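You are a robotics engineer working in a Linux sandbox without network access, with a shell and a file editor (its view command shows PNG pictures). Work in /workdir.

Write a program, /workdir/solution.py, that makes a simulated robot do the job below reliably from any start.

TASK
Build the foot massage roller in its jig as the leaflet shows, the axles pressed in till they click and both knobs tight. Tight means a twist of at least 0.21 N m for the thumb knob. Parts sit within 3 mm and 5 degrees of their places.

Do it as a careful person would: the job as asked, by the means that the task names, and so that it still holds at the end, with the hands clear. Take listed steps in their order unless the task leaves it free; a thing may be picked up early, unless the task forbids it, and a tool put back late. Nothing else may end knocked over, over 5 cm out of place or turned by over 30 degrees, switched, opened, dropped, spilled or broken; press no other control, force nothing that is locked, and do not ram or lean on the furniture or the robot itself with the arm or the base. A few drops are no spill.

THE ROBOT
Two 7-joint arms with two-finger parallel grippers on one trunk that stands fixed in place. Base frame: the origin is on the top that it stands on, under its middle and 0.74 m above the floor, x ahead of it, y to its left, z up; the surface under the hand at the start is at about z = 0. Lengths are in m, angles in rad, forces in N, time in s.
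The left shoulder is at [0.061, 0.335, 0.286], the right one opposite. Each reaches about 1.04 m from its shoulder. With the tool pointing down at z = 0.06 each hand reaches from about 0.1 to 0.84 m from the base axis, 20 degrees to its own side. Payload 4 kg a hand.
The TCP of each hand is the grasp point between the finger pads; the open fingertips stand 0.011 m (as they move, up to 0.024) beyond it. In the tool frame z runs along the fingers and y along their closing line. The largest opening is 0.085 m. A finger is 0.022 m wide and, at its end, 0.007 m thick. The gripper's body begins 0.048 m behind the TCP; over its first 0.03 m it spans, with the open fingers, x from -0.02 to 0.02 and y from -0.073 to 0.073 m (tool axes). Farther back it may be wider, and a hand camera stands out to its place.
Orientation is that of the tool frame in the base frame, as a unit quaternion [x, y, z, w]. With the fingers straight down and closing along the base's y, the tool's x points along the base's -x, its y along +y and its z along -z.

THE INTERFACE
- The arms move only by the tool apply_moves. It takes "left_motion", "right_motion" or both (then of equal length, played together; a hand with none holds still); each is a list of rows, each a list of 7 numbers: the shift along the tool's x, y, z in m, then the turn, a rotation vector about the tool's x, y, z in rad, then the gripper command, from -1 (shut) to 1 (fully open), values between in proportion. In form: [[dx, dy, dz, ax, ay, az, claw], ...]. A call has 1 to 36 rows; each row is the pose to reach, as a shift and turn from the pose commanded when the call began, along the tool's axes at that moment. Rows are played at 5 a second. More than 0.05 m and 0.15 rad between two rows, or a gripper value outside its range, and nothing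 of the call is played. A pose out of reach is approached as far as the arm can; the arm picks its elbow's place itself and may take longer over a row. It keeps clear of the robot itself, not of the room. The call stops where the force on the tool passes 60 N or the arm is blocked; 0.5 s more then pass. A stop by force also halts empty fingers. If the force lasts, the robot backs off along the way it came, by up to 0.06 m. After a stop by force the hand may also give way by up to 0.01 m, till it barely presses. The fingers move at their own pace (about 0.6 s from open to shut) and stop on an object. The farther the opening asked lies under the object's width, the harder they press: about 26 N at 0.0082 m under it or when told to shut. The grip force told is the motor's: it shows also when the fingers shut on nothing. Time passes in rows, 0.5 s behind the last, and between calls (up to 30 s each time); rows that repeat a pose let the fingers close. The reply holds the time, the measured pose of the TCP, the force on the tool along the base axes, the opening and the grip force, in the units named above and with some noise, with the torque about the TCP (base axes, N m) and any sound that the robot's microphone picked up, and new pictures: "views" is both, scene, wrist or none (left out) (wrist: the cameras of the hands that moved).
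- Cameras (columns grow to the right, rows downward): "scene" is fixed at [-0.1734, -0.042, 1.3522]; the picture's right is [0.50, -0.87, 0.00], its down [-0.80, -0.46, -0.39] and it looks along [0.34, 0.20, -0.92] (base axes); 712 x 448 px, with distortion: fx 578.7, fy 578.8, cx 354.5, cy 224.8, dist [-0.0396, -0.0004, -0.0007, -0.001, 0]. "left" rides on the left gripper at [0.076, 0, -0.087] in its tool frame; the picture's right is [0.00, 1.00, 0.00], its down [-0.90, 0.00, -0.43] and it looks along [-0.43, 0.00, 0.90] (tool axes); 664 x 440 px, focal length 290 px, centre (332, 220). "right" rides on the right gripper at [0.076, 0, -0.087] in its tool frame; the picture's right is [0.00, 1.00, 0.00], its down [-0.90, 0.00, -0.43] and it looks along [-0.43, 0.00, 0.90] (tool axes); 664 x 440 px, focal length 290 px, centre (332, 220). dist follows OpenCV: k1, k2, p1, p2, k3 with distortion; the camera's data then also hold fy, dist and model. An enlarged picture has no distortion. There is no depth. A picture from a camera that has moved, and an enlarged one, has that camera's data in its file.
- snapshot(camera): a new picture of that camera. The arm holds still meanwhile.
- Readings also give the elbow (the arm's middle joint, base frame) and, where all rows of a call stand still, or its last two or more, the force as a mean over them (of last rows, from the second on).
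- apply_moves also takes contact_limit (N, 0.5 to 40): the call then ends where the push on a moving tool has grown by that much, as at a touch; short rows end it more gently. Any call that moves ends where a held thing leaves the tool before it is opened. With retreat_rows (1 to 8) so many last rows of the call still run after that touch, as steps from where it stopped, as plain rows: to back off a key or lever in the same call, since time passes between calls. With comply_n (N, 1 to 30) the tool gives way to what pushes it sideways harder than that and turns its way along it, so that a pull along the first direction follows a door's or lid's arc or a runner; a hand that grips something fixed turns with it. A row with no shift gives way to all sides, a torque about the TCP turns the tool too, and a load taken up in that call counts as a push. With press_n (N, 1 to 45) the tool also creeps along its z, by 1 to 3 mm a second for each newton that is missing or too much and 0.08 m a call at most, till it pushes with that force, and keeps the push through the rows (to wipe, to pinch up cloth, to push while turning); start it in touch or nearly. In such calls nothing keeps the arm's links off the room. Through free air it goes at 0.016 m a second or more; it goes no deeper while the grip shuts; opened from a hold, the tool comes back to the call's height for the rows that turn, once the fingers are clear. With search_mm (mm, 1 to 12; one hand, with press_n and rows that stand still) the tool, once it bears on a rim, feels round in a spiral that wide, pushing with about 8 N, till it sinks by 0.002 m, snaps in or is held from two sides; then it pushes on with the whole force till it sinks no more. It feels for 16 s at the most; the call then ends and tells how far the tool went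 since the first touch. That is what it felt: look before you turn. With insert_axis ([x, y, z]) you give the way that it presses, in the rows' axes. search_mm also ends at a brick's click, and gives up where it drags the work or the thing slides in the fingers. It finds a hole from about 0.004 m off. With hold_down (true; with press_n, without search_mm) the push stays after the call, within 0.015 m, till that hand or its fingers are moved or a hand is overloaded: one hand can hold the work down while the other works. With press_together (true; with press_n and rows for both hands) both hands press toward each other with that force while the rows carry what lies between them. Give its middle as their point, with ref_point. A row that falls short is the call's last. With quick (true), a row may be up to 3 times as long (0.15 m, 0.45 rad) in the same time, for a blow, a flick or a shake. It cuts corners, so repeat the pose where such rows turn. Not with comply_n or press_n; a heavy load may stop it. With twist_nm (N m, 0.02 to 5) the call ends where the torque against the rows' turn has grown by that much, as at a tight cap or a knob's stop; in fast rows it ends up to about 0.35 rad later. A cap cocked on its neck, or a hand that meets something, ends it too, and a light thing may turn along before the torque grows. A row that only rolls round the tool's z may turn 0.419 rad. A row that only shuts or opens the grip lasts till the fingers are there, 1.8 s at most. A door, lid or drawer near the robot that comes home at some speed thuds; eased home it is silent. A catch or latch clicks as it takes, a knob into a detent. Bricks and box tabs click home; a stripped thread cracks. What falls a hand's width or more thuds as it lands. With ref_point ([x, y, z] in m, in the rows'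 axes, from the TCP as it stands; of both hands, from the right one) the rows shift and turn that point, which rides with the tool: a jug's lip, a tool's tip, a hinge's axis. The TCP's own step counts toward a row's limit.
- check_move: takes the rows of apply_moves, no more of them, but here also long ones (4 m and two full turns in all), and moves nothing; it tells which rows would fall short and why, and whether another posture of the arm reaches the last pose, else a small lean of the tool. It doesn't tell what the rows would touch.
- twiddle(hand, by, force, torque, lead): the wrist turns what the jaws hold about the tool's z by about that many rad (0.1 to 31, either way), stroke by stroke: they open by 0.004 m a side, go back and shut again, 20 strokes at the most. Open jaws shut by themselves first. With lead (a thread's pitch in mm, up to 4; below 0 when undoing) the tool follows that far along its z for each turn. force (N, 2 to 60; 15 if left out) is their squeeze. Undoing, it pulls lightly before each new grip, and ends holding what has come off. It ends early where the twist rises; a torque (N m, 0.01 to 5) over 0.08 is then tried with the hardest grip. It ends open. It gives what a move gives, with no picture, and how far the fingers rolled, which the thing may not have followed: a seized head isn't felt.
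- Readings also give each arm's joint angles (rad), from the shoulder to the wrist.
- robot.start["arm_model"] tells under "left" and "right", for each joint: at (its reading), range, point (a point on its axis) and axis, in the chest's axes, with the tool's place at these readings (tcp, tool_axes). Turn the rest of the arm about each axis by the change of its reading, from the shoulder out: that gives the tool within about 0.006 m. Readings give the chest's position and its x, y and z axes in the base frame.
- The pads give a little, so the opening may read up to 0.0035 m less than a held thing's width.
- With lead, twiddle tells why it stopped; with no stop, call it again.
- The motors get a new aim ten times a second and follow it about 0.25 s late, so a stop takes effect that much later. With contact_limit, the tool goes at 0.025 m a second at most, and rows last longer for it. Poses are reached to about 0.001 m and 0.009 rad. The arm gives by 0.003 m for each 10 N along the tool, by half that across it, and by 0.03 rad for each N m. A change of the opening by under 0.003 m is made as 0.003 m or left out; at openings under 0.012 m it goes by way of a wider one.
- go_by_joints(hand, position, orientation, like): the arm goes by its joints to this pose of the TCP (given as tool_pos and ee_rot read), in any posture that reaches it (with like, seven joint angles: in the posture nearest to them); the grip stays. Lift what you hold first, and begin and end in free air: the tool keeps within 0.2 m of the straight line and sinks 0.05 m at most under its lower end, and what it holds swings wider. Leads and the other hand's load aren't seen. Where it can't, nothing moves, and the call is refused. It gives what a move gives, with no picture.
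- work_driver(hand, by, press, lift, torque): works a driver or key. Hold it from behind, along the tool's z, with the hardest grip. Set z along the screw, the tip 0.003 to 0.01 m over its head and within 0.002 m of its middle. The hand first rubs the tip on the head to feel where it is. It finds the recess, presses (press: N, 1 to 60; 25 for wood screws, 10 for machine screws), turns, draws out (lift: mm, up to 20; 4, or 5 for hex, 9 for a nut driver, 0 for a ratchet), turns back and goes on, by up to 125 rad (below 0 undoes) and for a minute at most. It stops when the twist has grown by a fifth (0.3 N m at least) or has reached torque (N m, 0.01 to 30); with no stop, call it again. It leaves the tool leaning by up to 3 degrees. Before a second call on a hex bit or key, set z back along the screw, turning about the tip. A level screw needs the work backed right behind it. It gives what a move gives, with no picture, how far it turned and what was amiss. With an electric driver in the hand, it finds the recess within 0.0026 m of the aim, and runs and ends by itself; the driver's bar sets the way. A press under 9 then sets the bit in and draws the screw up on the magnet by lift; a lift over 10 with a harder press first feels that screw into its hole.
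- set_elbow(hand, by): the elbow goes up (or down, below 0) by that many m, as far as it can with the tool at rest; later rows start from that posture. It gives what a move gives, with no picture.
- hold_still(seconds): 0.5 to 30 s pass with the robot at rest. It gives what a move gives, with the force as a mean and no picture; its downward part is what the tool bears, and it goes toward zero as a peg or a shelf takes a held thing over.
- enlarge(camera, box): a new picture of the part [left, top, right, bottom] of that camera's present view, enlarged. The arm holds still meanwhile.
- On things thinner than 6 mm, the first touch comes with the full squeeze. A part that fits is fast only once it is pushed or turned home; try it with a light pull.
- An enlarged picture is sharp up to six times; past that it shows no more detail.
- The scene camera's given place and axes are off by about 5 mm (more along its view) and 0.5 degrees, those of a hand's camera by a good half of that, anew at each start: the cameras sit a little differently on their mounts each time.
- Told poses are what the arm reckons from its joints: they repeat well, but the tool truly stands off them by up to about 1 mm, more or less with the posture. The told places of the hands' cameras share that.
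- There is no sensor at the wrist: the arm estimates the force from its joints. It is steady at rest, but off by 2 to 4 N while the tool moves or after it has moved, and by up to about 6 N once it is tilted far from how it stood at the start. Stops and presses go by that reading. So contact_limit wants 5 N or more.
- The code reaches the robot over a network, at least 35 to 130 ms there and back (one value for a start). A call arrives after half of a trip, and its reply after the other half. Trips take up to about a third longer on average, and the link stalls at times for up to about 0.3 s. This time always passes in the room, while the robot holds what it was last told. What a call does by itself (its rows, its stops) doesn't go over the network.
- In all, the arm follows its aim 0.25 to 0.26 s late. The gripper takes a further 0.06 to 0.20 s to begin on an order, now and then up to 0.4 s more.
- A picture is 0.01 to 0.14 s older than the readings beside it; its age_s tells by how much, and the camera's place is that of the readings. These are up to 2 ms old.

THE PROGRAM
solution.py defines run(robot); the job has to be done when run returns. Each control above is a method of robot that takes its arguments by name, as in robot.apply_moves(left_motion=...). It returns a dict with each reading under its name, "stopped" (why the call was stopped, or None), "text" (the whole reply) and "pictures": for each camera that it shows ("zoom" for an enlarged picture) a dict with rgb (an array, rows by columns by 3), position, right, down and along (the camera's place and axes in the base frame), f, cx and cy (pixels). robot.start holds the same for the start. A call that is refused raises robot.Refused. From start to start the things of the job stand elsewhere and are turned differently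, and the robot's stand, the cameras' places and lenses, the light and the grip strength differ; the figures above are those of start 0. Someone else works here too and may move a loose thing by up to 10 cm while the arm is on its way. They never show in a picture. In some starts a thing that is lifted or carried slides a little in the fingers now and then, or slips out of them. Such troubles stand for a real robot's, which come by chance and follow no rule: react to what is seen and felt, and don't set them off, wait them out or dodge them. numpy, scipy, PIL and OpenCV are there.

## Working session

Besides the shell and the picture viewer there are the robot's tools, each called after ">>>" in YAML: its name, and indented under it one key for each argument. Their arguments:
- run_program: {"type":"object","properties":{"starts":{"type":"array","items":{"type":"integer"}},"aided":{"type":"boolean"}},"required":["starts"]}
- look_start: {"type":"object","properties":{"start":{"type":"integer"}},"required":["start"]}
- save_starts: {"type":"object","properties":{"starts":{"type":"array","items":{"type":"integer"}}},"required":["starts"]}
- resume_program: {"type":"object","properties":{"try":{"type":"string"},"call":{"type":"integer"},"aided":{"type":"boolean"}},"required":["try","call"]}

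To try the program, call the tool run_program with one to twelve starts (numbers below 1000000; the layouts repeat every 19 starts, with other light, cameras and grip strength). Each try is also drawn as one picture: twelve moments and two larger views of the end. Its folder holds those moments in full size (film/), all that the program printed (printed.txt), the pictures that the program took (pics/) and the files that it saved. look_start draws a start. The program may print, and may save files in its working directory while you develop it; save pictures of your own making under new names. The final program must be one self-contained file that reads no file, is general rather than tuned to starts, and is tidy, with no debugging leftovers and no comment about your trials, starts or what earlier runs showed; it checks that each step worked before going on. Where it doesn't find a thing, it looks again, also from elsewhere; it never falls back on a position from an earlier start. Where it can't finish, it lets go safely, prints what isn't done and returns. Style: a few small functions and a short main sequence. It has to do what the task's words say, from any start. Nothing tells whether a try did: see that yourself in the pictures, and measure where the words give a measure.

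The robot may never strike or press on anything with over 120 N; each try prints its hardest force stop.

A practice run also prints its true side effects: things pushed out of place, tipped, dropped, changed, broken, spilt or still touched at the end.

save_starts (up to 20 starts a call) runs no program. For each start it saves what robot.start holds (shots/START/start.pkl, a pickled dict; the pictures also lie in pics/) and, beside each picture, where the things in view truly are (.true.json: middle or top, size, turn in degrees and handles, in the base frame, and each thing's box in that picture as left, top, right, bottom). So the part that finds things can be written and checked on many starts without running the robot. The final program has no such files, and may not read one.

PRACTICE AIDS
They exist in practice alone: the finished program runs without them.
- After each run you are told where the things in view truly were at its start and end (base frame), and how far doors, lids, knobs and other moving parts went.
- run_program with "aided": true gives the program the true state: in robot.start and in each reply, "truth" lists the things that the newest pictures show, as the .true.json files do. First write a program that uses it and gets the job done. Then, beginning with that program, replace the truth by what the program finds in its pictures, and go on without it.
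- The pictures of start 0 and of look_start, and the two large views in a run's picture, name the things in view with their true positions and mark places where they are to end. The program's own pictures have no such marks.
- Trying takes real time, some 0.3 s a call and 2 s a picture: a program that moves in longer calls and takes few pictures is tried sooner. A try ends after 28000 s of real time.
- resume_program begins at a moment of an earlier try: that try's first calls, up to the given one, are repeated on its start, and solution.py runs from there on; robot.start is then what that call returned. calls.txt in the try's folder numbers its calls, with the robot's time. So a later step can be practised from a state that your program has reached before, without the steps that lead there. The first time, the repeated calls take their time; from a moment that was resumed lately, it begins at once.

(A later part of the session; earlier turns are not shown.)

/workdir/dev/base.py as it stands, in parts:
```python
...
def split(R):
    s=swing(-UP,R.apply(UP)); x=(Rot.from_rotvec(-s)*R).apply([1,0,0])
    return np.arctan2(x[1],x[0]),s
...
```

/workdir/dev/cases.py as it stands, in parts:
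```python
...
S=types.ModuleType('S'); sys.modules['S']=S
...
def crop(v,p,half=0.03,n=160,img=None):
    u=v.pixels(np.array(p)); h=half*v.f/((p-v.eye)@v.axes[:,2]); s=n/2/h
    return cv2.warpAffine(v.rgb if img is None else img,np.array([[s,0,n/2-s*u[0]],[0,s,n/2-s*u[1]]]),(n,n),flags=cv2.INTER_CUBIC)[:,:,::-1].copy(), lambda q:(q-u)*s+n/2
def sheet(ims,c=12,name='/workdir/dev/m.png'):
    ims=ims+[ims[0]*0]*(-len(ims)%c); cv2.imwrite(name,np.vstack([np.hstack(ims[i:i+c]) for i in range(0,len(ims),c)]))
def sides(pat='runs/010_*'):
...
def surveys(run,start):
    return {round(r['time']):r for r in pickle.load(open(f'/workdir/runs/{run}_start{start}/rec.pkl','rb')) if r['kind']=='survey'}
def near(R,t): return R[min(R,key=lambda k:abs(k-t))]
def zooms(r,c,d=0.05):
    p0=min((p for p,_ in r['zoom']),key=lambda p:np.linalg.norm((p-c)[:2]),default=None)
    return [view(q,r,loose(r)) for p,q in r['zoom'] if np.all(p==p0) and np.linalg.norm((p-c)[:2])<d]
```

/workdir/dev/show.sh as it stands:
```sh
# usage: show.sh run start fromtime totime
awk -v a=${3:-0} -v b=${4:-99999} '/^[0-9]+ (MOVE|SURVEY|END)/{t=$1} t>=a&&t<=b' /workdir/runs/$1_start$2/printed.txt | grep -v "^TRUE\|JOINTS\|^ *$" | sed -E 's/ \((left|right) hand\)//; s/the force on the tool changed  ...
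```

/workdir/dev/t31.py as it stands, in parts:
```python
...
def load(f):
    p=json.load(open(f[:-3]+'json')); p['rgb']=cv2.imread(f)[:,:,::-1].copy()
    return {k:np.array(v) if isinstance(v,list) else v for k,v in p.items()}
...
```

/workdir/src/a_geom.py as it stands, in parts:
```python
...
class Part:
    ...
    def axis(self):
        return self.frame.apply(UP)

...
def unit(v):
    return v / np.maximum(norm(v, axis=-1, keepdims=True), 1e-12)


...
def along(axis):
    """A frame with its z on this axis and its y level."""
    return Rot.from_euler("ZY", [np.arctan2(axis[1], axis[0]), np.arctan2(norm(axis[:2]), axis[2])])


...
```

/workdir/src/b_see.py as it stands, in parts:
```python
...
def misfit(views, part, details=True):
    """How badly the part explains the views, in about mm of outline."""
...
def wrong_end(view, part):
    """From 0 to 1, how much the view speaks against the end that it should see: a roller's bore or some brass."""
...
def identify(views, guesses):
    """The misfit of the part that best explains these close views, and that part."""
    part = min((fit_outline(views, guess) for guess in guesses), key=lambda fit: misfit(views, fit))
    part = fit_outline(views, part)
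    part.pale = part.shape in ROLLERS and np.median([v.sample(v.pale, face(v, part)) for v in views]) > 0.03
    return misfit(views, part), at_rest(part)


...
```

```bash
cd /workdir && grep -n "DROP" runs/031_start211/printed.txt runs/031_start97/printed.txt; W=170 sh dev/show.sh 031 211 1050 1355 | grep -v "^ play" | tail -40; echo ======; W=190 sh dev/show.sh 031 97 2000 | grep -v "^ play\|^ no \|REFUSED" | tail -110
```

```text
runs/031_start211/printed.txt:1:DROPS [0, 8, 10, 14, 15]
runs/031_start211/printed.txt:33:   DROPPED axle [ 67. -63. 284.] 0.0
runs/031_start211/printed.txt:95:   DROPPED studded roller [-59. 200. 228.] 0.0
runs/031_start211/printed.txt:116:   DROPPED ribbed roller [102. 295. 223.] 0.0
runs/031_start211/printed.txt:144:   DROPPED sleeve [  94. -229.  294.] 0.0
runs/031_start211/printed.txt:163:   DROPPED panel [ 36.   3. 217.] 0.0
runs/031_start97/printed.txt:1:DROPS [0, 6, 13, 15]
runs/031_start97/printed.txt:31:   DROPPED axle [ 67. -64. 284.] 0.0
runs/031_start97/printed.txt:85:   DROPPED studded roller [151. 139. 227.] 0.0
runs/031_start97/printed.txt:118:   DROPPED sleeve [ -1.  97. 295.] 0.0
runs/031_start97/printed.txt:271:   DROPPED panel [144.  -1. 217.] 0.0
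1070 SURVEY 0.08 0.01
 truly side panel [81. 35. 22.] 0 err [-1.1 1.4 1.5]
1097 MOVE NONE FAILED panel
 DRAG left [87. 30. 55.] [0. 30. 0.] [86. 59. 208.]
1114 SURVEY 0.08 0.04
 truly side panel [81. 63. 22.] 0 err [-1. 1.6 1.6]
1130 MOVE NONE FAILED panel
 DRAG left [83. 66. 55.] [15. -26. 0.] [97. 42. 208.]
1148 SURVEY 0.08 0.06
 truly side panel [86. 43. 22.] 0 err [0.1 0.1 1.9]
1169 MOVE NONE FAILED panel
 DRAG right [80. 43. 56.] [30. 0. 0.] [109. 43. 208.]
1194 SURVEY 0.09 0.04
 truly side panel [86. 43. 22.] 0 err [-0.1 -0.1 1.6]
1225 MOVE NONE FAILED panel
 DRAG left [86. 46. 55.] [30. 0. 0.] [117. 47. 211.]
1242 SURVEY 0.09 0.04
 truly side panel [86. 43. 22.] 0 err [-0.6 1. 1.2]
1250 MOVE NONE FAILED panel
 DRAG right [85. 40. 55.] [30. 0. 0.] [115. 39. 210.]
1275 SURVEY 0.09 0.04
 truly side panel [86. 43. 22.] 0 err [-0.5 0.8 1.3]
1301 MOVE NONE FAILED panel
 DRAG right [87. 43. 56.] [30. 0. 0.] [114. 43. 207.]
1328 SURVEY 0.09 0.04
 truly side panel [86. 43. 22.] 0 err [-0.5 0.7 0.9]
1355 MOVE NONE FAILED panel
 DRAG left [83. 49. 54.] [30. 0. 0.] [111. 48. 209.]
======
2061 SURVEY 0.19 -0.29
 seen [0.206 -0.278] 4 knob [206.3 -278.4 25. ] ax [0. 0. -1.] 0.8
 truly thumb knob [206. -278. 25.] 180 err [0.7 -0.4 0. ]
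2087 MOVE left knob [206.3 -278.4 25. ] ax [0. 0. -1.] lean 135 head 315 -> rest [140. -348. 28.] [1. 0. 0.] head 180
 again [-0.1 -0. 0. ] 0.23
2127 SURVEY 0.13 -0.35
 seen [0.142 -0.347] 4 knob [138.9 -346.7 28.2] ax [-1. 0.01 0. ] 0.92
 truly thumb knob [141. -348. 28.] 90 err [-2.1 0.9 0.3]
2170 MOVE left knob [138.9 -346.7 28.2] ax [-1. 0.01 0. ] lean -45 head 0 -> rest [205. -278. 25.] head 45
 again [-1.2 -0.1 0. ] 0.61
2233 SURVEY 0.19 -0.29
 seen [0.206 -0.279] 4 knob [206.1 -278.7 25. ] ax [0. 0. -1.] 0.79
 truly thumb knob [206. -279. 25.] 180 err [0.5 0.3 0. ]
2261 MOVE left knob [206.1 -278.7 25. ] ax [0. 0. -1.] lean 135 head 315 -> rest [140. -348. 28.] [1. 0. 0.] head 180
 again [-0.1 0.1 0. ] 0.19
2300 SURVEY 0.12 -0.35
 seen [0.14 -0.347] 4 knob [137.9 -347.5 28.2] ax [-1. -0. 0.] 0.86
 truly thumb knob [140. -349. 28.] 90 err [-2.2 1.1 0.3]
2344 MOVE left knob [137.9 -347.5 28.2] ax [-1. -0. 0.] lean -45 head 0 -> rest [205. -278. 25.] head 45
 again [-1.2 -0.3 0. ] 0.61
2404 SURVEY 0.19 -0.29
 seen [0.206 -0.28 ] 4 knob [205.1 -278.3 25. ] ax [0. 0. -1.] 0.82
 truly thumb knob [205. -278. 25.] 180 err [0.4 -0.3 0. ]
2428 MOVE left knob [205.1 -278.3 25. ] ax [0. 0. -1.] lean 135 head 315 -> rest [140. -348. 28.] [1. 0. 0.] head 180
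 again [-0.1 0.1 0. ] 0.2
2470 SURVEY 0.12 -0.35
 seen [0.14 -0.347] 4 knob [138.3 -347.3 28.2] ax [-1. -0. 0.] 0.81
 truly thumb knob [141. -348. 28.] 90 err [-2.8 0.3 0.3]
2512 MOVE left knob [138.3 -347.3 28.2] ax [-1. -0. 0.] lean -45 head 0 -> rest [205. -278. 25.] head 45
 again [-1.2 -0. 0. ] 0.63
2577 SURVEY 0.19 -0.29
 seen [0.206 -0.28 ] 4 knob [206.5 -278.5 25. ] ax [0. 0. -1.] 0.78
 truly thumb knob [206. -279. 25.] 180 err [0.9 0.5 0. ]
2603 MOVE left knob [206.5 -278.5 25. ] ax [0. 0. -1.] lean 135 head 315 -> rest [140. -348. 28.] [1. 0. 0.] head 180
 again [-0.1 -0.1 0. ] 0.21
2646 SURVEY 0.12 -0.35
 seen [0.14 -0.347] 4 knob [137.8 -348.2 28.2] ax [-1. 0.02 0. ] 0.82
 truly thumb knob [140. -349. 28.] 90 err [-2.3 0.4 0.3]
2692 MOVE left knob [137.8 -348.2 28.2] ax [-1. 0.02 0. ] lean -45 head 0 -> rest [205. -278. 25.] head 45
 again [-1.3 0. 0. ] 0.6
2756 SURVEY 0.19 -0.29
 seen [0.206 -0.279] 4 knob [205.8 -277.8 25. ] ax [0. 0. -1.] 0.78
 truly thumb knob [206. -278. 25.] 180 err [0.2 0.2 0. ]
2781 MOVE left knob [205.8 -277.8 25. ] ax [0. 0. -1.] lean 135 head 315 -> rest [140. -348. 28.] [1. 0. 0.] head 180
 again [0. 0.1 0. ] 0.22
2825 SURVEY 0.12 -0.35
 seen [0.14 -0.348] 4 knob [137.1 -347.7 28.2] ax [-1. 0.01 0. ] 0.9
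 truly thumb knob [139. -349. 28.] 90 err [-2. 0.9 0.3]
2871 MOVE left knob [137.1 -347.7 28.2] ax [-1. 0.01 0. ] lean -45 head 0 -> rest [205. -278. 25.] head 45
 again [-0.8 -0.1 0. ] 0.57
2935 SURVEY 0.19 -0.29
 seen [0.206 -0.279] 4 knob [205.9 -278.4 25. ] ax [0. 0. -1.] 0.78
 truly thumb knob [206. -278. 25.] 180 err [0.2 -0.4 0. ]
2963 MOVE left knob [205.9 -278.4 25. ] ax [0. 0. -1.] lean 135 head 315 -> rest [140. -348. 28.] [1. 0. 0.] head 180
 again [0.1 0.1 0. ] 0.22
3010 SURVEY 0.12 -0.35
 seen [0.142 -0.347] 4 knob [139. -347.3 28.2] ax [-1. 0.01 0. ] 0.9
 truly thumb knob [141. -349. 28.] 90 err [-2.1 1.2 0.3]
3054 MOVE left knob [139. -347.3 28.2] ax [-1. 0.01 0. ] lean -45 head 0 -> rest [205. -278. 25.] head 45
 again [-1.2 -0.1 0. ] 0.66
3118 SURVEY 0.19 -0.29
 seen [0.206 -0.28 ] 4 knob [206.3 -278.6 25. ] ax [0. 0. -1.] 0.76
 truly thumb knob [206. -279. 25.] 180 err [0.7 0.4 0. ]
3143 MOVE left knob [206.3 -278.6 25. ] ax [0. 0. -1.] lean 135 head 315 -> rest [140. -348. 28.] [1. 0. 0.] head 180
 again [0. -0. 0.] 0.2
3189 SURVEY 0.12 -0.35
 seen [0.14 -0.347] 4 knob [137.2 -347.1 28.2] ax [-1. 0.01 0. ] 0.9
 truly thumb knob [140. -348. 28.] 90 err [-2.9 0.5 0.3]
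Stopped at the knob: it does not go in. Not fitted: knob
3246 END
```

```bash
cd /workdir && grep -h "REFUSED" runs/031_start97/printed.txt | cut -c1-300 | sort | uniq -c; grep -h "twiddle" runs/031_start101/printed.txt | cut -c1-420; ls -la --time-style=full-iso runs/031_start*/printed.txt; for s in 230 97 101 211; do ls runs/031_start$s/pics | wc -l; done
```

```text
      7    REFUSED go_by_joints it found no way there; nothing moved
   twiddle 1323.5 {'hand': 'right', 'by': 31, 'lead': 1.25, 'torque': 0.38} [0.2675, 0.0828, 0.1888] [-0.17, -0.29, 0.03] ['fingers rolled: 15.882', 'strokes: 6']
   twiddle 1394.5 {'hand': 'right', 'by': 31, 'lead': 1.25, 'torque': 0.38} [0.2695, 0.082, 0.1861] [-0.3, -0.11, -0.2] ['fingers rolled: 15.708', 'strokes: 6']
   twiddle 1434.3 {'hand': 'right', 'by': 31, 'lead': 1.25, 'torque': 0.38} [0.269, 0.0824, 0.1861] [-0.04, -0.28, -0.14] ['fingers rolled: 5.585', 'strokes: 4', 'stopped: the twist at the wrist rose to the torque asked for']
   twiddle 1445.6 {'hand': 'right', 'by': 31, 'lead': 1.25, 'torque': 0.38} [0.2688, 0.0827, 0.1862] [-0.36, -0.36, -0.09] ['fingers rolled: 0.017', 'strokes: 2', 'stopped: the twist at the wrist rose to the torque asked for']
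   twiddle 1663.9 {'hand': 'right', 'by': 31, 'lead': 1.25, 'torque': 0.38} [0.2682, -0.105, 0.1887] [-0.23, -0.16, -0.1] ['fingers rolled: 15.184', 'strokes: 6']
   twiddle 1737.2 {'hand': 'right', 'by': 31, 'lead': 1.25, 'torque': 0.38} [0.268, -0.1059, 0.1856] [-0.22, -0.18, -0.13] ['fingers rolled: 15.708', 'strokes: 6']
   twiddle 1788.1 {'hand': 'right', 'by': 31, 'lead': 1.25, 'torque': 0.38} [0.2676, -0.1058, 0.1833] [0.01, -0.01, 0.02] ['fingers rolled: 7.191', 'strokes: 5', 'stopped: the twist at the wrist rose to the torque asked for']
   twiddle 1799.6 {'hand': 'right', 'by': 31, 'lead': 1.25, 'torque': 0.38} [0.2676, -0.106, 0.1831] [-0.14, -0.23, 0.11] ['fingers rolled: 0.017', 'strokes: 2', 'stopped: the twist at the wrist rose to the torque asked for']
-rw-r--r-- 1 agent agent 26675 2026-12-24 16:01:57.611839871 +0000 runs/031_start101/printed.txt
-rw-r--r-- 1 agent agent 31146 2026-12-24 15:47:51.767877857 +0000 runs/031_start211/printed.txt
-rw-r--r-- 1 agent agent 27052 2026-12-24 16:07:37.535824605 +0000 runs/031_start230/printed.txt
-rw-r--r-- 1 agent agent 51813 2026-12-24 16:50:52.631708062 +0000 runs/031_start97/printed.txt
614
1516
610
574
```

```bash
cd /workdir && rm -rf runs/031*/pics; W=190 sh dev/show.sh 031 97 0 2061 | grep -i "knob" | head -30; cat dev/cases.py; cat dev/t34.py
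```

```text
 seen [-0.104 -0.308] 4 knob [-107.7 -308. 11. ] ax [0. 0. -1.] 0.74
 seen [-0.01 -0.412] 4 knob [-10.8 -412.7 25. ] 0.41
 no [0.038 0.077] 4 knob [29.1 79.8 28.2] ax [-0.72 -0.69 0. ] inf
 no [0.072 0.093] 4 knob [81.8 84.3 45.3] ax [0.99 0.11 0.07] inf
 no [0.035 0.084] 4 knob [22. 80.6 35.1] ax [0.04 -1. -0.06] inf
 seen [0.065 0.086] 4 knob [87. 84.2 46.2] ax [1. 0.09 -0.02] 1.15
 seen [0.091 0.092] 4 knob [102.7 86. 49.4] ax [1. 0.08 0.01] 1.17
 seen [0.206 0.282] 4 knob [207.1 275.6 25.1] ax [0.95 -0.01 0.3 ] 1.06
 seen [0.206 0.334] 4 knob [208.6 336.3 23.8] ax [0.95 -0.03 0.3 ] 1.15
 seen [0.204 0.302] 4 knob [207.8 306.6 24.3] ax [0.95 -0.03 0.3 ] 1.17
 seen [0.206 0.356] 4 knob [208.7 357.4 24.8] ax [0.95 -0.01 0.31] 1.03
 seen [0.078 0.203] 4 knob [81. 197.6 24. ] ax [0.99 -0.01 0.1 ] 1.06
 seen [0.078 0.223] 4 knob [81. 221.8 23.7] ax [1. -0.03 0.09] 1.22
 seen [0.078 0.243] 4 knob [80.9 240.5 28.2] ax [1. -0.03 0. ] 1.22
 seen [0.078 0.265] 4 knob [81.1 268.3 24. ] ax [1. -0.03 0.09] 1.21
1652 MOVE left knob [-10.8 -412.7 25. ] lean 0 head 285 -> GOAL [-4. 94. 174.] head 0
1911 MOVE left knob [-107.7 -308. 11. ] ax [0. 0. -1.] lean 135 head 180 -> rest [140. -348. 28.] [1. 0. 0.] head 180
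 seen [0.14 -0.347] 4 knob [138.4 -346.9 28.2] ax [-1. 0.01 0. ] 0.94
 truly thumb knob [141. -348. 28.] 90 err [-2.6 0.7 0.3]
1995 MOVE left knob [138.4 -346.9 28.2] ax [-1. 0.01 0. ] lean -45 head 0 -> rest [205. -278. 25.] head 45
 seen [0.206 -0.278] 4 knob [206.3 -278.4 25. ] ax [0. 0. -1.] 0.8
 no [0.198 -0.454] 2 knob [206.7 -466.4 24.9] ax [0.03 0.94 -0.35] 1.63
 truly thumb knob [206. -278. 25.] 180 err [0.7 -0.4 0. ]
import sys,glob,pickle,types,time,cv2,numpy as np
np.set_printoptions(suppress=True,linewidth=200)
S=types.ModuleType('S'); sys.modules['S']=S
exec(compile(''.join(open(f).read() for f in sorted(glob.glob('/workdir/src/*.py'))),'all','exec'),S.__dict__)
def unpack(p,cal):
    p=dict(p); p['rgb']=cv2.imdecode(p['rgb'],1); return S.View(p,np.resize(np.r_[cal[0],0,0],8),*cal[1:])
def crop(v,p,half=0.03,n=160,img=None):
    u=v.pixels(np.array(p)); h=half*v.f/((p-v.eye)@v.axes[:,2]); s=n/2/h
    return cv2.warpAffine(v.rgb if img is None else img,np.array([[s,0,n/2-s*u[0]],[0,s,n/2-s*u[1]]]),(n,n),flags=cv2.INTER_CUBIC)[:,:,::-1].copy(), lambda q:(q-u)*s+n/2
def sheet(ims,c=12,name='/workdir/dev/m.png'):
    ims=ims+[ims[0]*0]*(-len(ims)%c); cv2.imwrite(name,np.vstack([np.hstack(ims[i:i+c]) for i in range(0,len(ims),c)]))
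def sides(pat='runs/010_*'):
    for d in sorted(glob.glob('/workdir/'+pat)):
        rec,T=pickle.load(open(d+'/views.pkl','rb'))
        for r in rec:
            j=r['cal'][1]; TT=[]
            for t in T:
                t=dict(t); t['c']=S.Rot.from_euler('z',-j[2]).apply(np.array(t['centre'])-[j[0],j[1],0])
                if any(k in t['name'] for k in ('ed roller','knob','sleeve','axle')) and (t['c'][1]>0)==(r['side']=='left') and all(np.linalg.norm(t['c']-u['c'])>0.01 for u in TT): TT.append(t)
            yield int(d.split('start')[-1]),r,TT
SH={s.name:s for s in (S.STUDDED,S.RIBBED,S.KNOB,S.SLEEVE,S.AXLE,S.PANEL)}
def drops(pat='runs/017_*'):
    for d in sorted(glob.glob('/workdir/'+pat)):
        for k,r in enumerate([r for r in pickle.load(open(d+'/rec.pkl','rb')) if r['kind']=='drop']):
            yield f"{d.split('start')[-1]}.{k}",r
def view(p,r,known):
    p=dict(p); p['rgb']=cv2.imdecode(p['rgb'],1); return S.View(p,*r['cal'],known)
def loose(r): return [S.Part(SH[n],m,S.Rot.from_quat(q),p or n=='panel') for n,m,q,p in r['loose']]
def surveys(run,start):
    return {round(r['time']):r for r in pickle.load(open(f'/workdir/runs/{run}_start{start}/rec.pkl','rb')) if r['kind']=='survey'}
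def near(R,t): return R[min(R,key=lambda k:abs(k-t))]
def zooms(r,c,d=0.05):
    p0=min((p for p,_ in r['zoom']),key=lambda p:np.linalg.norm((p-c)[:2]),default=None)
    return [view(q,r,loose(r)) for p,q in r['zoom'] if np.all(p==p0) and np.linalg.norm((p-c)[:2])<d]
from cases import *
from multiprocessing import Pool
def groups():
    for d in sorted(glob.glob('/workdir/runs/02[7-9]_*')):
        s=d.split('start')[-1]; R=surveys(d.split('/')[-1][:3],s)
        for t in sorted(R)[:2]:
            r=R[t]; j=r['cal'][1]; T=[]
            for t in [t for TT in r['truth'] for t in TT]:
                c=S.Rot.from_euler('z',-j[2]).apply(np.array(t['centre'])-[j[0],j[1],0])
                if any(k in t['name'] for k in ('ed roller','knob','sleeve','axle')): T.append((t['name'],c))
            P=[]
            for p,_ in r['zoom']:
                if not any(np.all(p==q) for q in P): P.append(p)
            for p in P:
                n,c=min(T,key=lambda t:np.linalg.norm((t[1]-p)[:2]))
                yield s,n if np.linalg.norm((c-p)[:2])<0.015 else None,p-[0,0,0.02],dict(cal=r['cal'],loose=r['loose']),[z for q,z in r['zoom'] if np.all(p==q)]
def f(a):
    s,n,p,r,Z=a; V=[view(z,r,loose(r)) for z in Z]
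    if len(V)<2: return None
    F={sh.name:S.identify(V,[g for g in S.guesses_at(p) if g.shape is sh]) for sh in (S.STUDDED,S.RIBBED,S.KNOB,S.AXLE,S.SLEEVE)}
    return s,n,p,{k:(m,S.misfit(V,q,False),q.middle[2],q.pale) for k,(m,q) in F.items()}
if __name__=='__main__':
    O=[o for o in Pool(2).imap(f,groups()) if o]; by={}
    for s,n,p,F in O:
        if n is None: k=min(F,key=F.get); by.setdefault(s,[]).append(f'?{k[:2]}{F[k][0]:.2f}'); continue
        k=[k for k in F if k in n][0]; o=min((q for q in F if q!=k),key=F.get)
        by.setdefault(s,[]).append(f"{k[:2]}{F[k][0]:.1f}{F[o][0]-F[k][0]:+.2f}"+(f"({F[o][1]-F[k][1]:+.2f})" if 'roller' in k else '')+'!COL'*int(F[k][3]!=('pale' in n)))
    for s in by: print(s,' '.join(sorted(by[s])))
```

```bash
cd /workdir/dev && cat > t37.py <<'E'
from cases import *
R=surveys('031',97); print(sorted(R))
r=near(R,1995); c=np.array([0.141,-0.348,0.028]); V=zooms(r,c)
ims=[]
for ax in (1,-1):
    m,p=S.identify(V,[S.Part(S.KNOB,c,S.along(np.array([ax,0,0.])))])
    print(ax,round(m,2),p.middle.round(4),p.axis.round(2),round(S.misfit(V,p,False),2),[ (round(S.unit(v.eye-p.middle)@p.axis,2),round(S.wrong_end(v,p),2)) for v in V])
ims=[crop(v,c,0.025,300)[0] for v in V]
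ims+=[crop(v,c,0.025,300,np.repeat(((v.pale>0.25)*255).astype(np.uint8)[...,None],3,2))[0] for v in V]
sheet(ims,4)
E
python t37.py; cd ..; W=170 sh dev/show.sh 031 97 700 1660 | grep -v "^ play\|^ no \|REFUSED" | head -90
```

```text
[89, 134, 185, 316, 526, 789, 906, 1024, 1128, 1180, 1229, 1277, 1351, 1478, 1603, 1995, 2087, 2170, 2261, 2344, 2428, 2512, 2603, 2692, 2781, 2871, 2963, 3054, 3143, 3233]
1 0.98 [ 0.143  -0.3468  0.0282] [1.   0.02 0.  ] 0.82 [(np.float64(-0.19), np.float64(0.0)), (np.float64(0.27), np.float64(0.0)), (np.float64(-0.3), np.float64(0.67)), (np.float64(-0.12), np.float64(0.0))]
-1 0.94 [ 0.1384 -0.3469  0.0282] [-1.    0.01  0.  ] 0.94 [(np.float64(0.16), np.float64(0.0)), (np.float64(-0.28), np.float64(0.0)), (np.float64(0.3), np.float64(0.12)), (np.float64(0.13), np.float64(0.0))]
706 MOVE left ribbed roller [-0.3 327.8 27.3] lean 8 head 60 -> GOAL [11. 0. 126.] head 285
 again [0.1 0.1 0. ] 0.5
 lowered -0.4 [12.2 -2.1 143.8] 0.0356 [0.2 0.1 -0.4 2.4 0.2 0.8 0.5]
738 MOVE left sleeve [139.7 -220.3 69. ] lean 16 head 315 -> GOAL [-4. 94. 85.] head 45
 again [-0.2 0.4 0. ] 0.23
 DROPPED sleeve [-1. 97. 295.] 0.0
 LOWER FAILED inf [-1. 96.9 294.6] 0.0 [-0.1 -0.2 0.1 2.1 -0.1 1.5 -0.5]
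762 SURVEY 0.09 0.07
 seen [-0.175 -0.206] 3 sleeve [-169. -192.8 46.6] ax [0.33 0.45 0.83] 1.19
 truly spacer sleeve [18. 84. 85.] 0 err [-6.9 -38.1 -0. ]
789 MOVE left sleeve [139.7 -300.2 69. ] lean 16 head 315 -> GOAL [-4. 94. 85.] head 45
 again [0.1 0.2 0. ] 0.28
 LOWER FAILED 31.7 [0.2 99.8 165.9] 0.02 [0.2 0.1 0.5 2.4 -0.2 0.9 -0.3]
878 SURVEY 0.08 0.07
 seen [0.074 0.069] 4 sleeve [74.4 68.8 69. ] 0.45
 seen [0.075 0.068] 4 sleeve [74.4 68.7 69. ] 0.46
 truly spacer sleeve [20. 85. 85.] 0 err [-8.9 -39.1 -0. ]
 truly spacer sleeve [74. 69. 69.] 0 err [0.5 -0.3 0. ]
906 MOVE left sleeve [74.4 68.8 69. ] lean 16 head 0 -> GOAL [-4. 94. 85.] head 45
 again [0.2 0.1 0. ] 0.55
 LOWER FAILED 31.7 [0.1 100.1 165.9] 0.02 [-0.2 0.1 0.1 2.4 -0.2 0.9 -0.3]
994 SURVEY 0.08 -0.00
 seen [0.073 0.001] 4 sleeve [73.3 0.6 69. ] 0.55
 seen [0.075 0.004] 4 sleeve [73.2 0.7 69. ] 0.53
 truly spacer sleeve [20. 84. 85.] 0 err [-8.9 -38.1 -0. ]
 truly spacer sleeve [73. 1. 69.] 0 err [0.4 -0.4 0. ]
1024 MOVE left sleeve [73.2 0.7 69. ] lean 16 head 345 -> GOAL [-4. 94. 85.] head 45
 again [0.1 -0.1 0. ] 0.58
 LOWER FAILED 25.5 [3.8 99.1 159.7] 0.0184 [0. 0.1 0.3 2.4 -0.2 0.9 -0.3]
1103 SURVEY 0.08 0.07
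 seen [0.075 0.07 ] 4 sleeve [75. 70.2 69. ] 0.5
 seen [0.023 0.074] 4 sleeve [20.9 72.1 41.4] ax [0.02 0.33 0.94] 1.04
 truly spacer sleeve [22. 83. 85.] 0 err [-10.9 -37.1 -0. ]
 truly spacer sleeve [75. 71. 69.] 0 err [0.2 -0.9 0. ]
1128 MOVE left sleeve [20.9 72.1 41.4] ax [0.02 0.33 0.94] lean 33 NARROW head 330 -> GOAL [-4. 94. 85.] head 45
 again None 1.14
 PICK FAILED gap 0.0369
1150 SURVEY 0.02 0.10
 seen [0.145 0.066] 4 sleeve [136.8 69. 46.1] ax [-0.42 0.11 0.9 ] 1.01
 truly spacer sleeve [86. 89. 45.] 80 err [-10.9 -18.9 24. ]
 truly spacer sleeve [127. 69. 51.] 90 err [10. -0.1 -4.9]
1180 MOVE left sleeve [136.8 69. 46.1] ax [-0.42 0.11 0.9 ] lean 24 head 180 -> GOAL [-4. 94. 85.] head 45
 again None 1.26
 PICK FAILED gap 0.0364
1202 SURVEY 0.12 0.07
 seen [0.135 0.07 ] 4 sleeve [126. 68.5 52.3] ax [0.99 0.11 0.01] 0.64
 truly spacer sleeve [86. 89. 45.] 80 err [-10.9 -18.9 24. ]
 truly spacer sleeve [127. 69. 51.] 90 err [-0.9 -0.6 1.3]
1229 MOVE left sleeve [75. 70.2 69. ] lean 16 head 0 -> GOAL [-4. 94. 85.] head 45
 again [0.3 -3.1 0. ] 1.07
 PICK FAILED gap 0.036
1253 SURVEY 0.08 0.07
 seen [0.065 0.086] 4 knob [87. 84.2 46.2] ax [1. 0.09 -0.02] 1.15
 seen [0.091 0.092] 4 knob [102.7 86. 49.4] ax [1. 0.08 0.01] 1.17
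 seen [0.074 0.089] 4 sleeve [85.5 89.2 46.1] ax [0.98 0.11 0.18] 0.59
 truly spacer sleeve [86. 89. 45.] 80 err [-0.4 0.1 1.1]
1277 MOVE left sleeve [85.5 89.2 46.1] ax [-0.98 -0.11 -0.18] lean 106 NARROW head 195 -> rest [205. 318. 24.] [0. 1. 0.] head 180
 again [-0.2 0.3 0. ] 0.44
1324 SURVEY 0.20 0.34
 seen [0.206 0.282] 4 knob [207.1 275.6 25.1] ax [0.95 -0.01 0.3 ] 1.06
 seen [0.206 0.334] 4 knob [208.6 336.3 23.8] ax [0.95 -0.03 0.3 ] 1.15
 seen [0.204 0.302] 4 knob [207.8 306.6 24.3] ax [0.95 -0.03 0.3 ] 1.17
 seen [0.206 0.356] 4 knob [208.7 357.4 24.8] ax [0.95 -0.01 0.31] 1.03
 seen [0.204 0.317] 4 sleeve [206. 316.6 23.5] ax [-0.02 -1. 0. ] 0.7
 seen [-0.055 0.439] 4 sleeve [-40.6 440.7 0.5] ax [1. 0. 0.] 1.32
 seen [0.14 0.438] 4 sleeve [152.5 441. 0.5] ax [1. 0. 0.] 1.3
 truly spacer sleeve [206. 317. 23.] 90 err [0. -0.4 0.5]
1351 MOVE left sleeve [206. 316.6 23.5] ax [0.02 1. -0. ] lean 58 head 180 -> GOAL [-4. 94. 85.] head 90
 again [-0.1 0.4 0. ] 1.09
 lowered 0.4 [-3.8 112.1 127.2] 0.0184 [-0.5 0.8 0.8 2.3 -0.7 1.4 0.4]
1402 MOVE left sleeve [126. 68.5 52.3] ax [-0.99 -0.11 -0.01] lean 106 head 180 -> rest [78. 239. 24.] [-0. -1. 0.] head 180
 again [-0.1 0.2 0. ] 0.76
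1444 SURVEY 0.08 0.21
 seen [0.078 0.203] 4 knob [81. 197.6 24. ] ax [0.99 -0.01 0.1 ] 1.06
 seen [0.078 0.223] 4 knob [81. 221.8 23.7] ax [1. -0.03 0.09] 1.22
 seen [0.078 0.243] 4 knob [80.9 240.5 28.2] ax [1. -0.03 0. ] 1.22
 seen [0.078 0.265] 4 knob [81.1 268.3 24. ] ax [1. -0.03 0.09] 1.21
 seen [0.081 0.243] 4 sleeve [79. 238.6 23.5] ax [0.01 -1. 0. ] 0.82
 truly spacer sleeve [79. 239. 23.] 90 err [0.1 -0.5 0.5]
1478 MOVE right sleeve [79. 238.6 23.5] ax [0.01 -1. 0. ] lean 58 head 180 -> GOAL [-4. -94. 85.] head 285
 again [0. -0.3 0. ] 1.07
 lowered 0.5 [0.5 -112.1 127.3] 0.0184 [0.6 0.7 -0.2 2.3 -2. 0.9 -0. ]
1548 MOVE right pale panel [144.9 0.1 34. ] lean 0 head 0 -> GOAL [0. 0. 148.] head 0
 again [-0.1 -0.2 0.1] None
 DROPPED panel [144. -1. 217.] 0.0
 LOWER FAILED inf [143.9 -1. 216.7] 0.0 [1. 0.9 -0.1 0.7 0.1 1.5 0.5]
1570 SURVEY 0.14 -0.00
 truly side panel [146. -1. 34.] 0 err [-0.2 -0. -0.2]
1603 MOVE right pale panel [145.6 -1. 33.8] ax [-0. 0. 1.] lean 0 head 0 -> GOAL [0. 0. 148.] head 0
 again [-0.2 -0.1 0.1] None
```

View /workdir/dev/m.png

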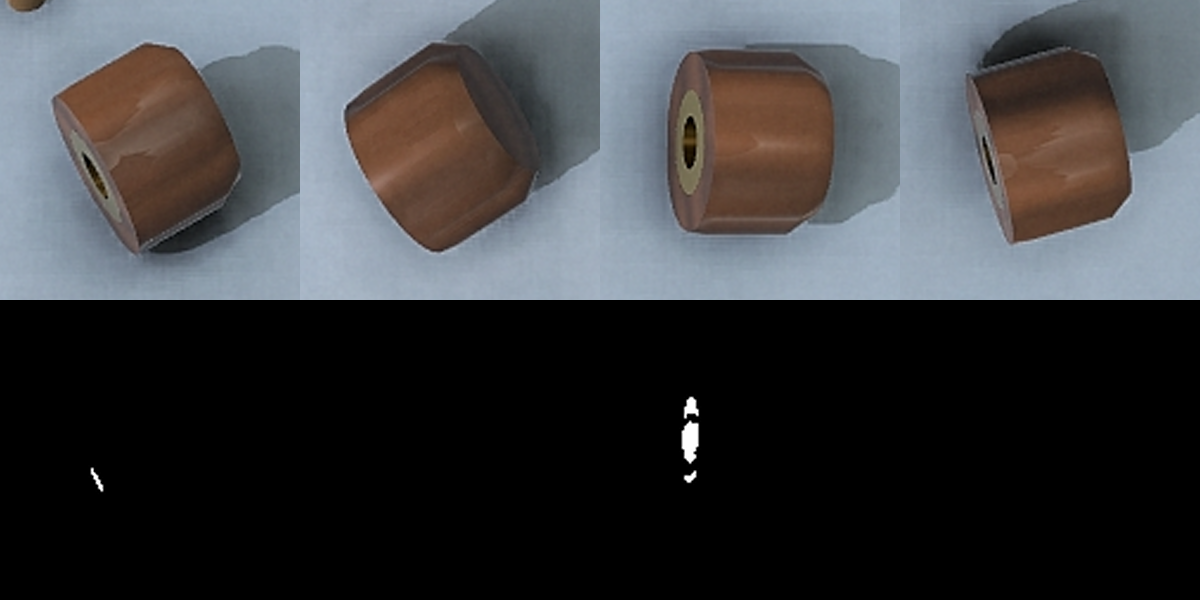

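```bash
cd /workdir/dev && cp -r ../src ../old/src_031 && cat > t38.py <<'E'
from cases import *
from multiprocessing import Pool
import os
def job(d):
    out=[]; s=d.split('/')[-1]
    try: R=surveys(s[:3],s.split('start')[-1])
    except Exception as e: return out
    for t in sorted(R):
        r=R[t]; j=r['cal'][1]; done=[]
        if s.startswith('031_start97') and t>2200: break
        for T in [T for TT in r['truth'] for T in TT if 'knob' in T['name']]:
            c=S.Rot.from_euler('z',-j[2]).apply(np.array(T['centre'])-[j[0],j[1],0])
            if any(np.linalg.norm(c-q)<0.01 for q in done) or c[2]>0.1: continue
            done.append(c)
            p0=min((p for p,_ in r['zoom']),key=lambda p:np.linalg.norm((p-c)[:2]),default=None)
            if p0 is None or np.linalg.norm((p0-c)[:2])>0.015: continue
            Z=[z for p,z in r['zoom'] if np.all(p==p0)]
            if len(Z)>1: out.append(dict(id=f'{s}@{t}',c=c,T=T,spot=p0-[0,0,0.02],cal=r['cal'],loose=r['loose'],Z=Z))
    return out
if __name__=='__main__':
    D=[d for d in sorted(glob.glob('/workdir/runs/0*')) if os.path.exists(d+'/rec.pkl')]
    O=sum(Pool(2).map(job,D),[]); pickle.dump(O,open('knobs.pkl','wb'))
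    print(len(D),len(O),np.unique([round(o['T']['tilt']/10)*10 for o in O],return_counts=True)); print([o['T'] for o in O if 80<o['T']['tilt']<100][-1])
E
time python t38.py
```

```text
74 21 (array([  0,  90, 180]), array([ 2, 18,  1]))
{'name': 'thumb knob', 'centre': [0.363, -0.109, 0.028], 'size': [0.03, 0.03, 0.022], 'yaw': 91.0, 'tilt': 90, 'foot_top_z': [0.008, 0.047]}
real	0m8.113s
user	0m2.276s
sys	0m4.684s
```

```bash
cd /workdir/dev && ls -d ../runs/*010_* | wc -l; ls ../runs/010_*/views.pkl 2>/dev/null | wc -l; grep -l "sides(" *.py; cat t21.py; cat $(grep -l "sides(" t*.py | sort -V | tail -1)
```

```text
12
11
cases.py
t10.py
t12.py
t22.py
t23.py
t7.py
from cases import *
from multiprocessing import Pool
def f(d):
    out=[]; extra=[]; res=[]; ims=[]
    for n,r in drops(d):
        sh=SH[r['shape']]; known=[S.BASE]+loose(r)+extra; t0=time.time()
        W=[view(p,r,known) for p in r['wide']]; Z=[view(p,r,known) for p in r['zoom']]
        c=r['it']['c'] if r['it'] else None; part=None; mid=lambda p:sum(p.ends())/2; m=0
        if c is None:
            extra+=[S.Part(S.KNOB,s+[0,0,0.006]) for s in S.wood_spots(W,r['centre'])]; continue
        if sh is S.PANEL: part=S.find_panel(W); G=[]; info=''
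        else:
            G=[(s,S.guesses_at(s)) for s in S.wood_spots(W,r['centre'])]; ns=len(G)
            if sh in (S.AXLE,S.SLEEVE): G=[(mid(g[0]),g) for g in S.fallen_guesses(W,r['centre'],sh)]+G
            info=f'spots {ns} rods {len(G)-ns}'
            F=[(*S.identify(Z,g),k) for k,(s,g) in enumerate(G) if np.linalg.norm((s-c)[:2])<0.04 and len(Z)>1]
            if F: m,part,k=min(F,key=lambda f:f[0]); info+=f' k{k} mis {m:.2f}'
        tilt=part and np.degrees(np.arccos(part.axis[2])); tt=r['it']['tilt']; tt=min(tt,180-tt) if sh in S.REVERSIBLE else tt
        ok=part and m<1.35 and part.shape is sh and np.linalg.norm(mid(part)-c)<0.0035 and abs(tilt-tt)<(3 if sh.top>0.03 else 7)
        if part and m<1.35: extra.append(part)
        if ok: res.append((n,part.shape.name,part.middle,part.frame.as_quat(),part.pale)); out.append(f'ok {n} {sh.name[:2]} {m:.2f}'); continue
        out.append(f"{n} {sh.name[:7]} {(c*1000).round()} t{tt} {info} "+(f"-> {part.shape.name[:7]*(part.shape is not sh)} {(1000*(mid(part)-c)).round(1)} t{tilt:.0f}" if part else 'MISSED'))
        for v in (Z[0],Z[2%len(Z)],W[1]):
            im=v.rgb.copy(); im[v.explained>0]//=3; mk=(v.steel if sh is S.AXLE else v.glossy if sh is S.SLEEVE else v.wood)>0.3; im[mk]=im[mk]//2+np.uint8([127,0,127])
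            im,tf=crop(v,c,0.08 if sh.top>0.03 else 0.04,170,im)
            if part and sh is not S.PANEL:
                for _,_,rim in S.outlines([v],part,part.middle,part.axis): cv2.polylines(im,[tf(v.pixels(rim)).round().astype(np.int32)],True,(0,255,0))
            cv2.putText(im,n,(2,12),0,0.45,(0,0,255),1); ims.append(im)
    return out,res,ims
if __name__=='__main__':
    R=[];I=[];O=[]
    for o,res,ims in Pool(2).imap(f,['runs/'+d.split('/')[-1] for d in sorted(glob.glob('/workdir/runs/'+(sys.argv[1] if len(sys.argv)>1 else '017_*')))]): O+=o; R+=res; I+=ims
    print('; '.join(o[3:] for o in O if o[:2]=='ok')); print('\n'.join(o for o in O if o[:2]!='ok').replace('  ',' ').replace('  ',' '))
    pickle.dump(R,open('found.pkl','wb')); sheet(I,9)
from t22 import *
ims=[]
for s,r,T in sides():
    if r['side']!='right' or s not in (21,24): continue
    known=known_for(r,[]); W=[V(p,r,known) for p in r['wide']]; centre=np.array([0.05,-0.28,0])
    for v in W:
        im=v.rgb.copy(); im[v.explained>0]//=2; mk=v.wood>0.3; im[mk]=im[mk]//2+np.uint8([127,0,127])
        ims.append(crop(v,np.array([0.055,-0.265,0.03]),0.1,200,im)[0])
    for z in (0.019,0.031,0.047):
        g,solid,on=S.carve(W,centre,'wood',z)
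        im=np.dstack([solid*255,on*128,on*0]).astype(np.uint8)[90:190,90:190]
        ims.append(cv2.resize(im,(200,200),interpolation=cv2.INTER_NEAREST))
sheet(ims,7)
```

```bash
cd /workdir/dev && cat t22.py | head -30
```

```text
from cases import *
from multiprocessing import Pool
def known_for(r,T0):
    j=r['cal'][1]
    P=[t for t in T0 if t['name']=='side panel' ]
    return [S.BASE,S.Part(S.PANEL,np.array([0.145,0,0.034]),pale=True)]
def V(p,r,known):
    p=dict(p); p['rgb']=cv2.imdecode(p['rgb'],1); return S.View(p,np.resize(np.r_[r['cal'][0],0,0],8),*r['cal'][1:],known)
def f(a):
    s,r,T=a; known=known_for(r,[]); W=[V(p,r,known) for p in r['wide']]
    centre=np.array([0.05,0.28 if r['side']=='left' else -0.28,0]); t0=time.time()
    spots=S.wood_spots(W,centre); dt=time.time()-t0
    miss=[(t['name'],(t['c']*1000).round().tolist()) for t in T if not any(np.linalg.norm((q-t['c'])[:2])<0.015 for q in spots)]
    extra=[(q*1000).round().tolist() for q in spots if not any(np.linalg.norm((q-t['c'])[:2])<0.015 for t in T)]
    return f"{s} {r['side']} {len(spots)}/{len(r['spots'])} miss {miss} extra {extra} {dt:.1f}s"
if __name__=='__main__':
    for l in Pool(2).imap(f,sides()): print(l)
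```

```bash
cd /workdir/dev && cat > t39.py <<'E'
from cases import *
O=[o for o in pickle.load(open('knobs.pkl','rb')) if '@' in o['id']]
for s,r,T in sides():
    if r['side']!='right': continue
    if s==20 or len(O)==21: print(r.keys(), type(r['zoom']), len(r['zoom']), len(r['spots']), type(r['zoom'][0]), len(r['zoom'][0]))
    break
E
python t39.py; sed -n 1,14p t12.py
```

```text
dict_keys(['side', 'cal', 'wide', 'spots', 'zoom']) <class 'list'> 5 5 <class 'list'> 4
from cases import *
ims=[]
def show(v,p,half):
    for img in (None, cv2.applyColorMap(np.clip((v.red+0.2)*255/0.4,0,255).astype(np.uint8),cv2.COLORMAP_JET)[:,:,::-1].copy(), np.dstack([(v.red>-0.06)*np.uint8(255),(v.wood>0)*np.uint8(255),(v.red>-0.09)*np.uint8(255)])):
        ims.append(crop(v,p,half,160,img)[0])
for d in sorted(glob.glob('/workdir/runs/011_*')):
    R=pickle.load(open(d+'/rec.pkl','rb'))
    r=[r for r in R if r['kind']=='again' and r['shape']=='sleeve'][0]
    show(unpack(r['wide'],r['cal']),r['middle'],0.06)
for k,(st,r,T) in enumerate(sides()):
    if r['side']=='right' and st in (20,22,24,30):
        t=[t for t in T if 'sleeve' in t['name']][0]
        i=np.argmin([np.linalg.norm((p-t['c'])[:2]) for p in r['spots']])
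        for q in r['zoom'][i]: show(unpack(q,r['cal']),t['c'],0.05)
```

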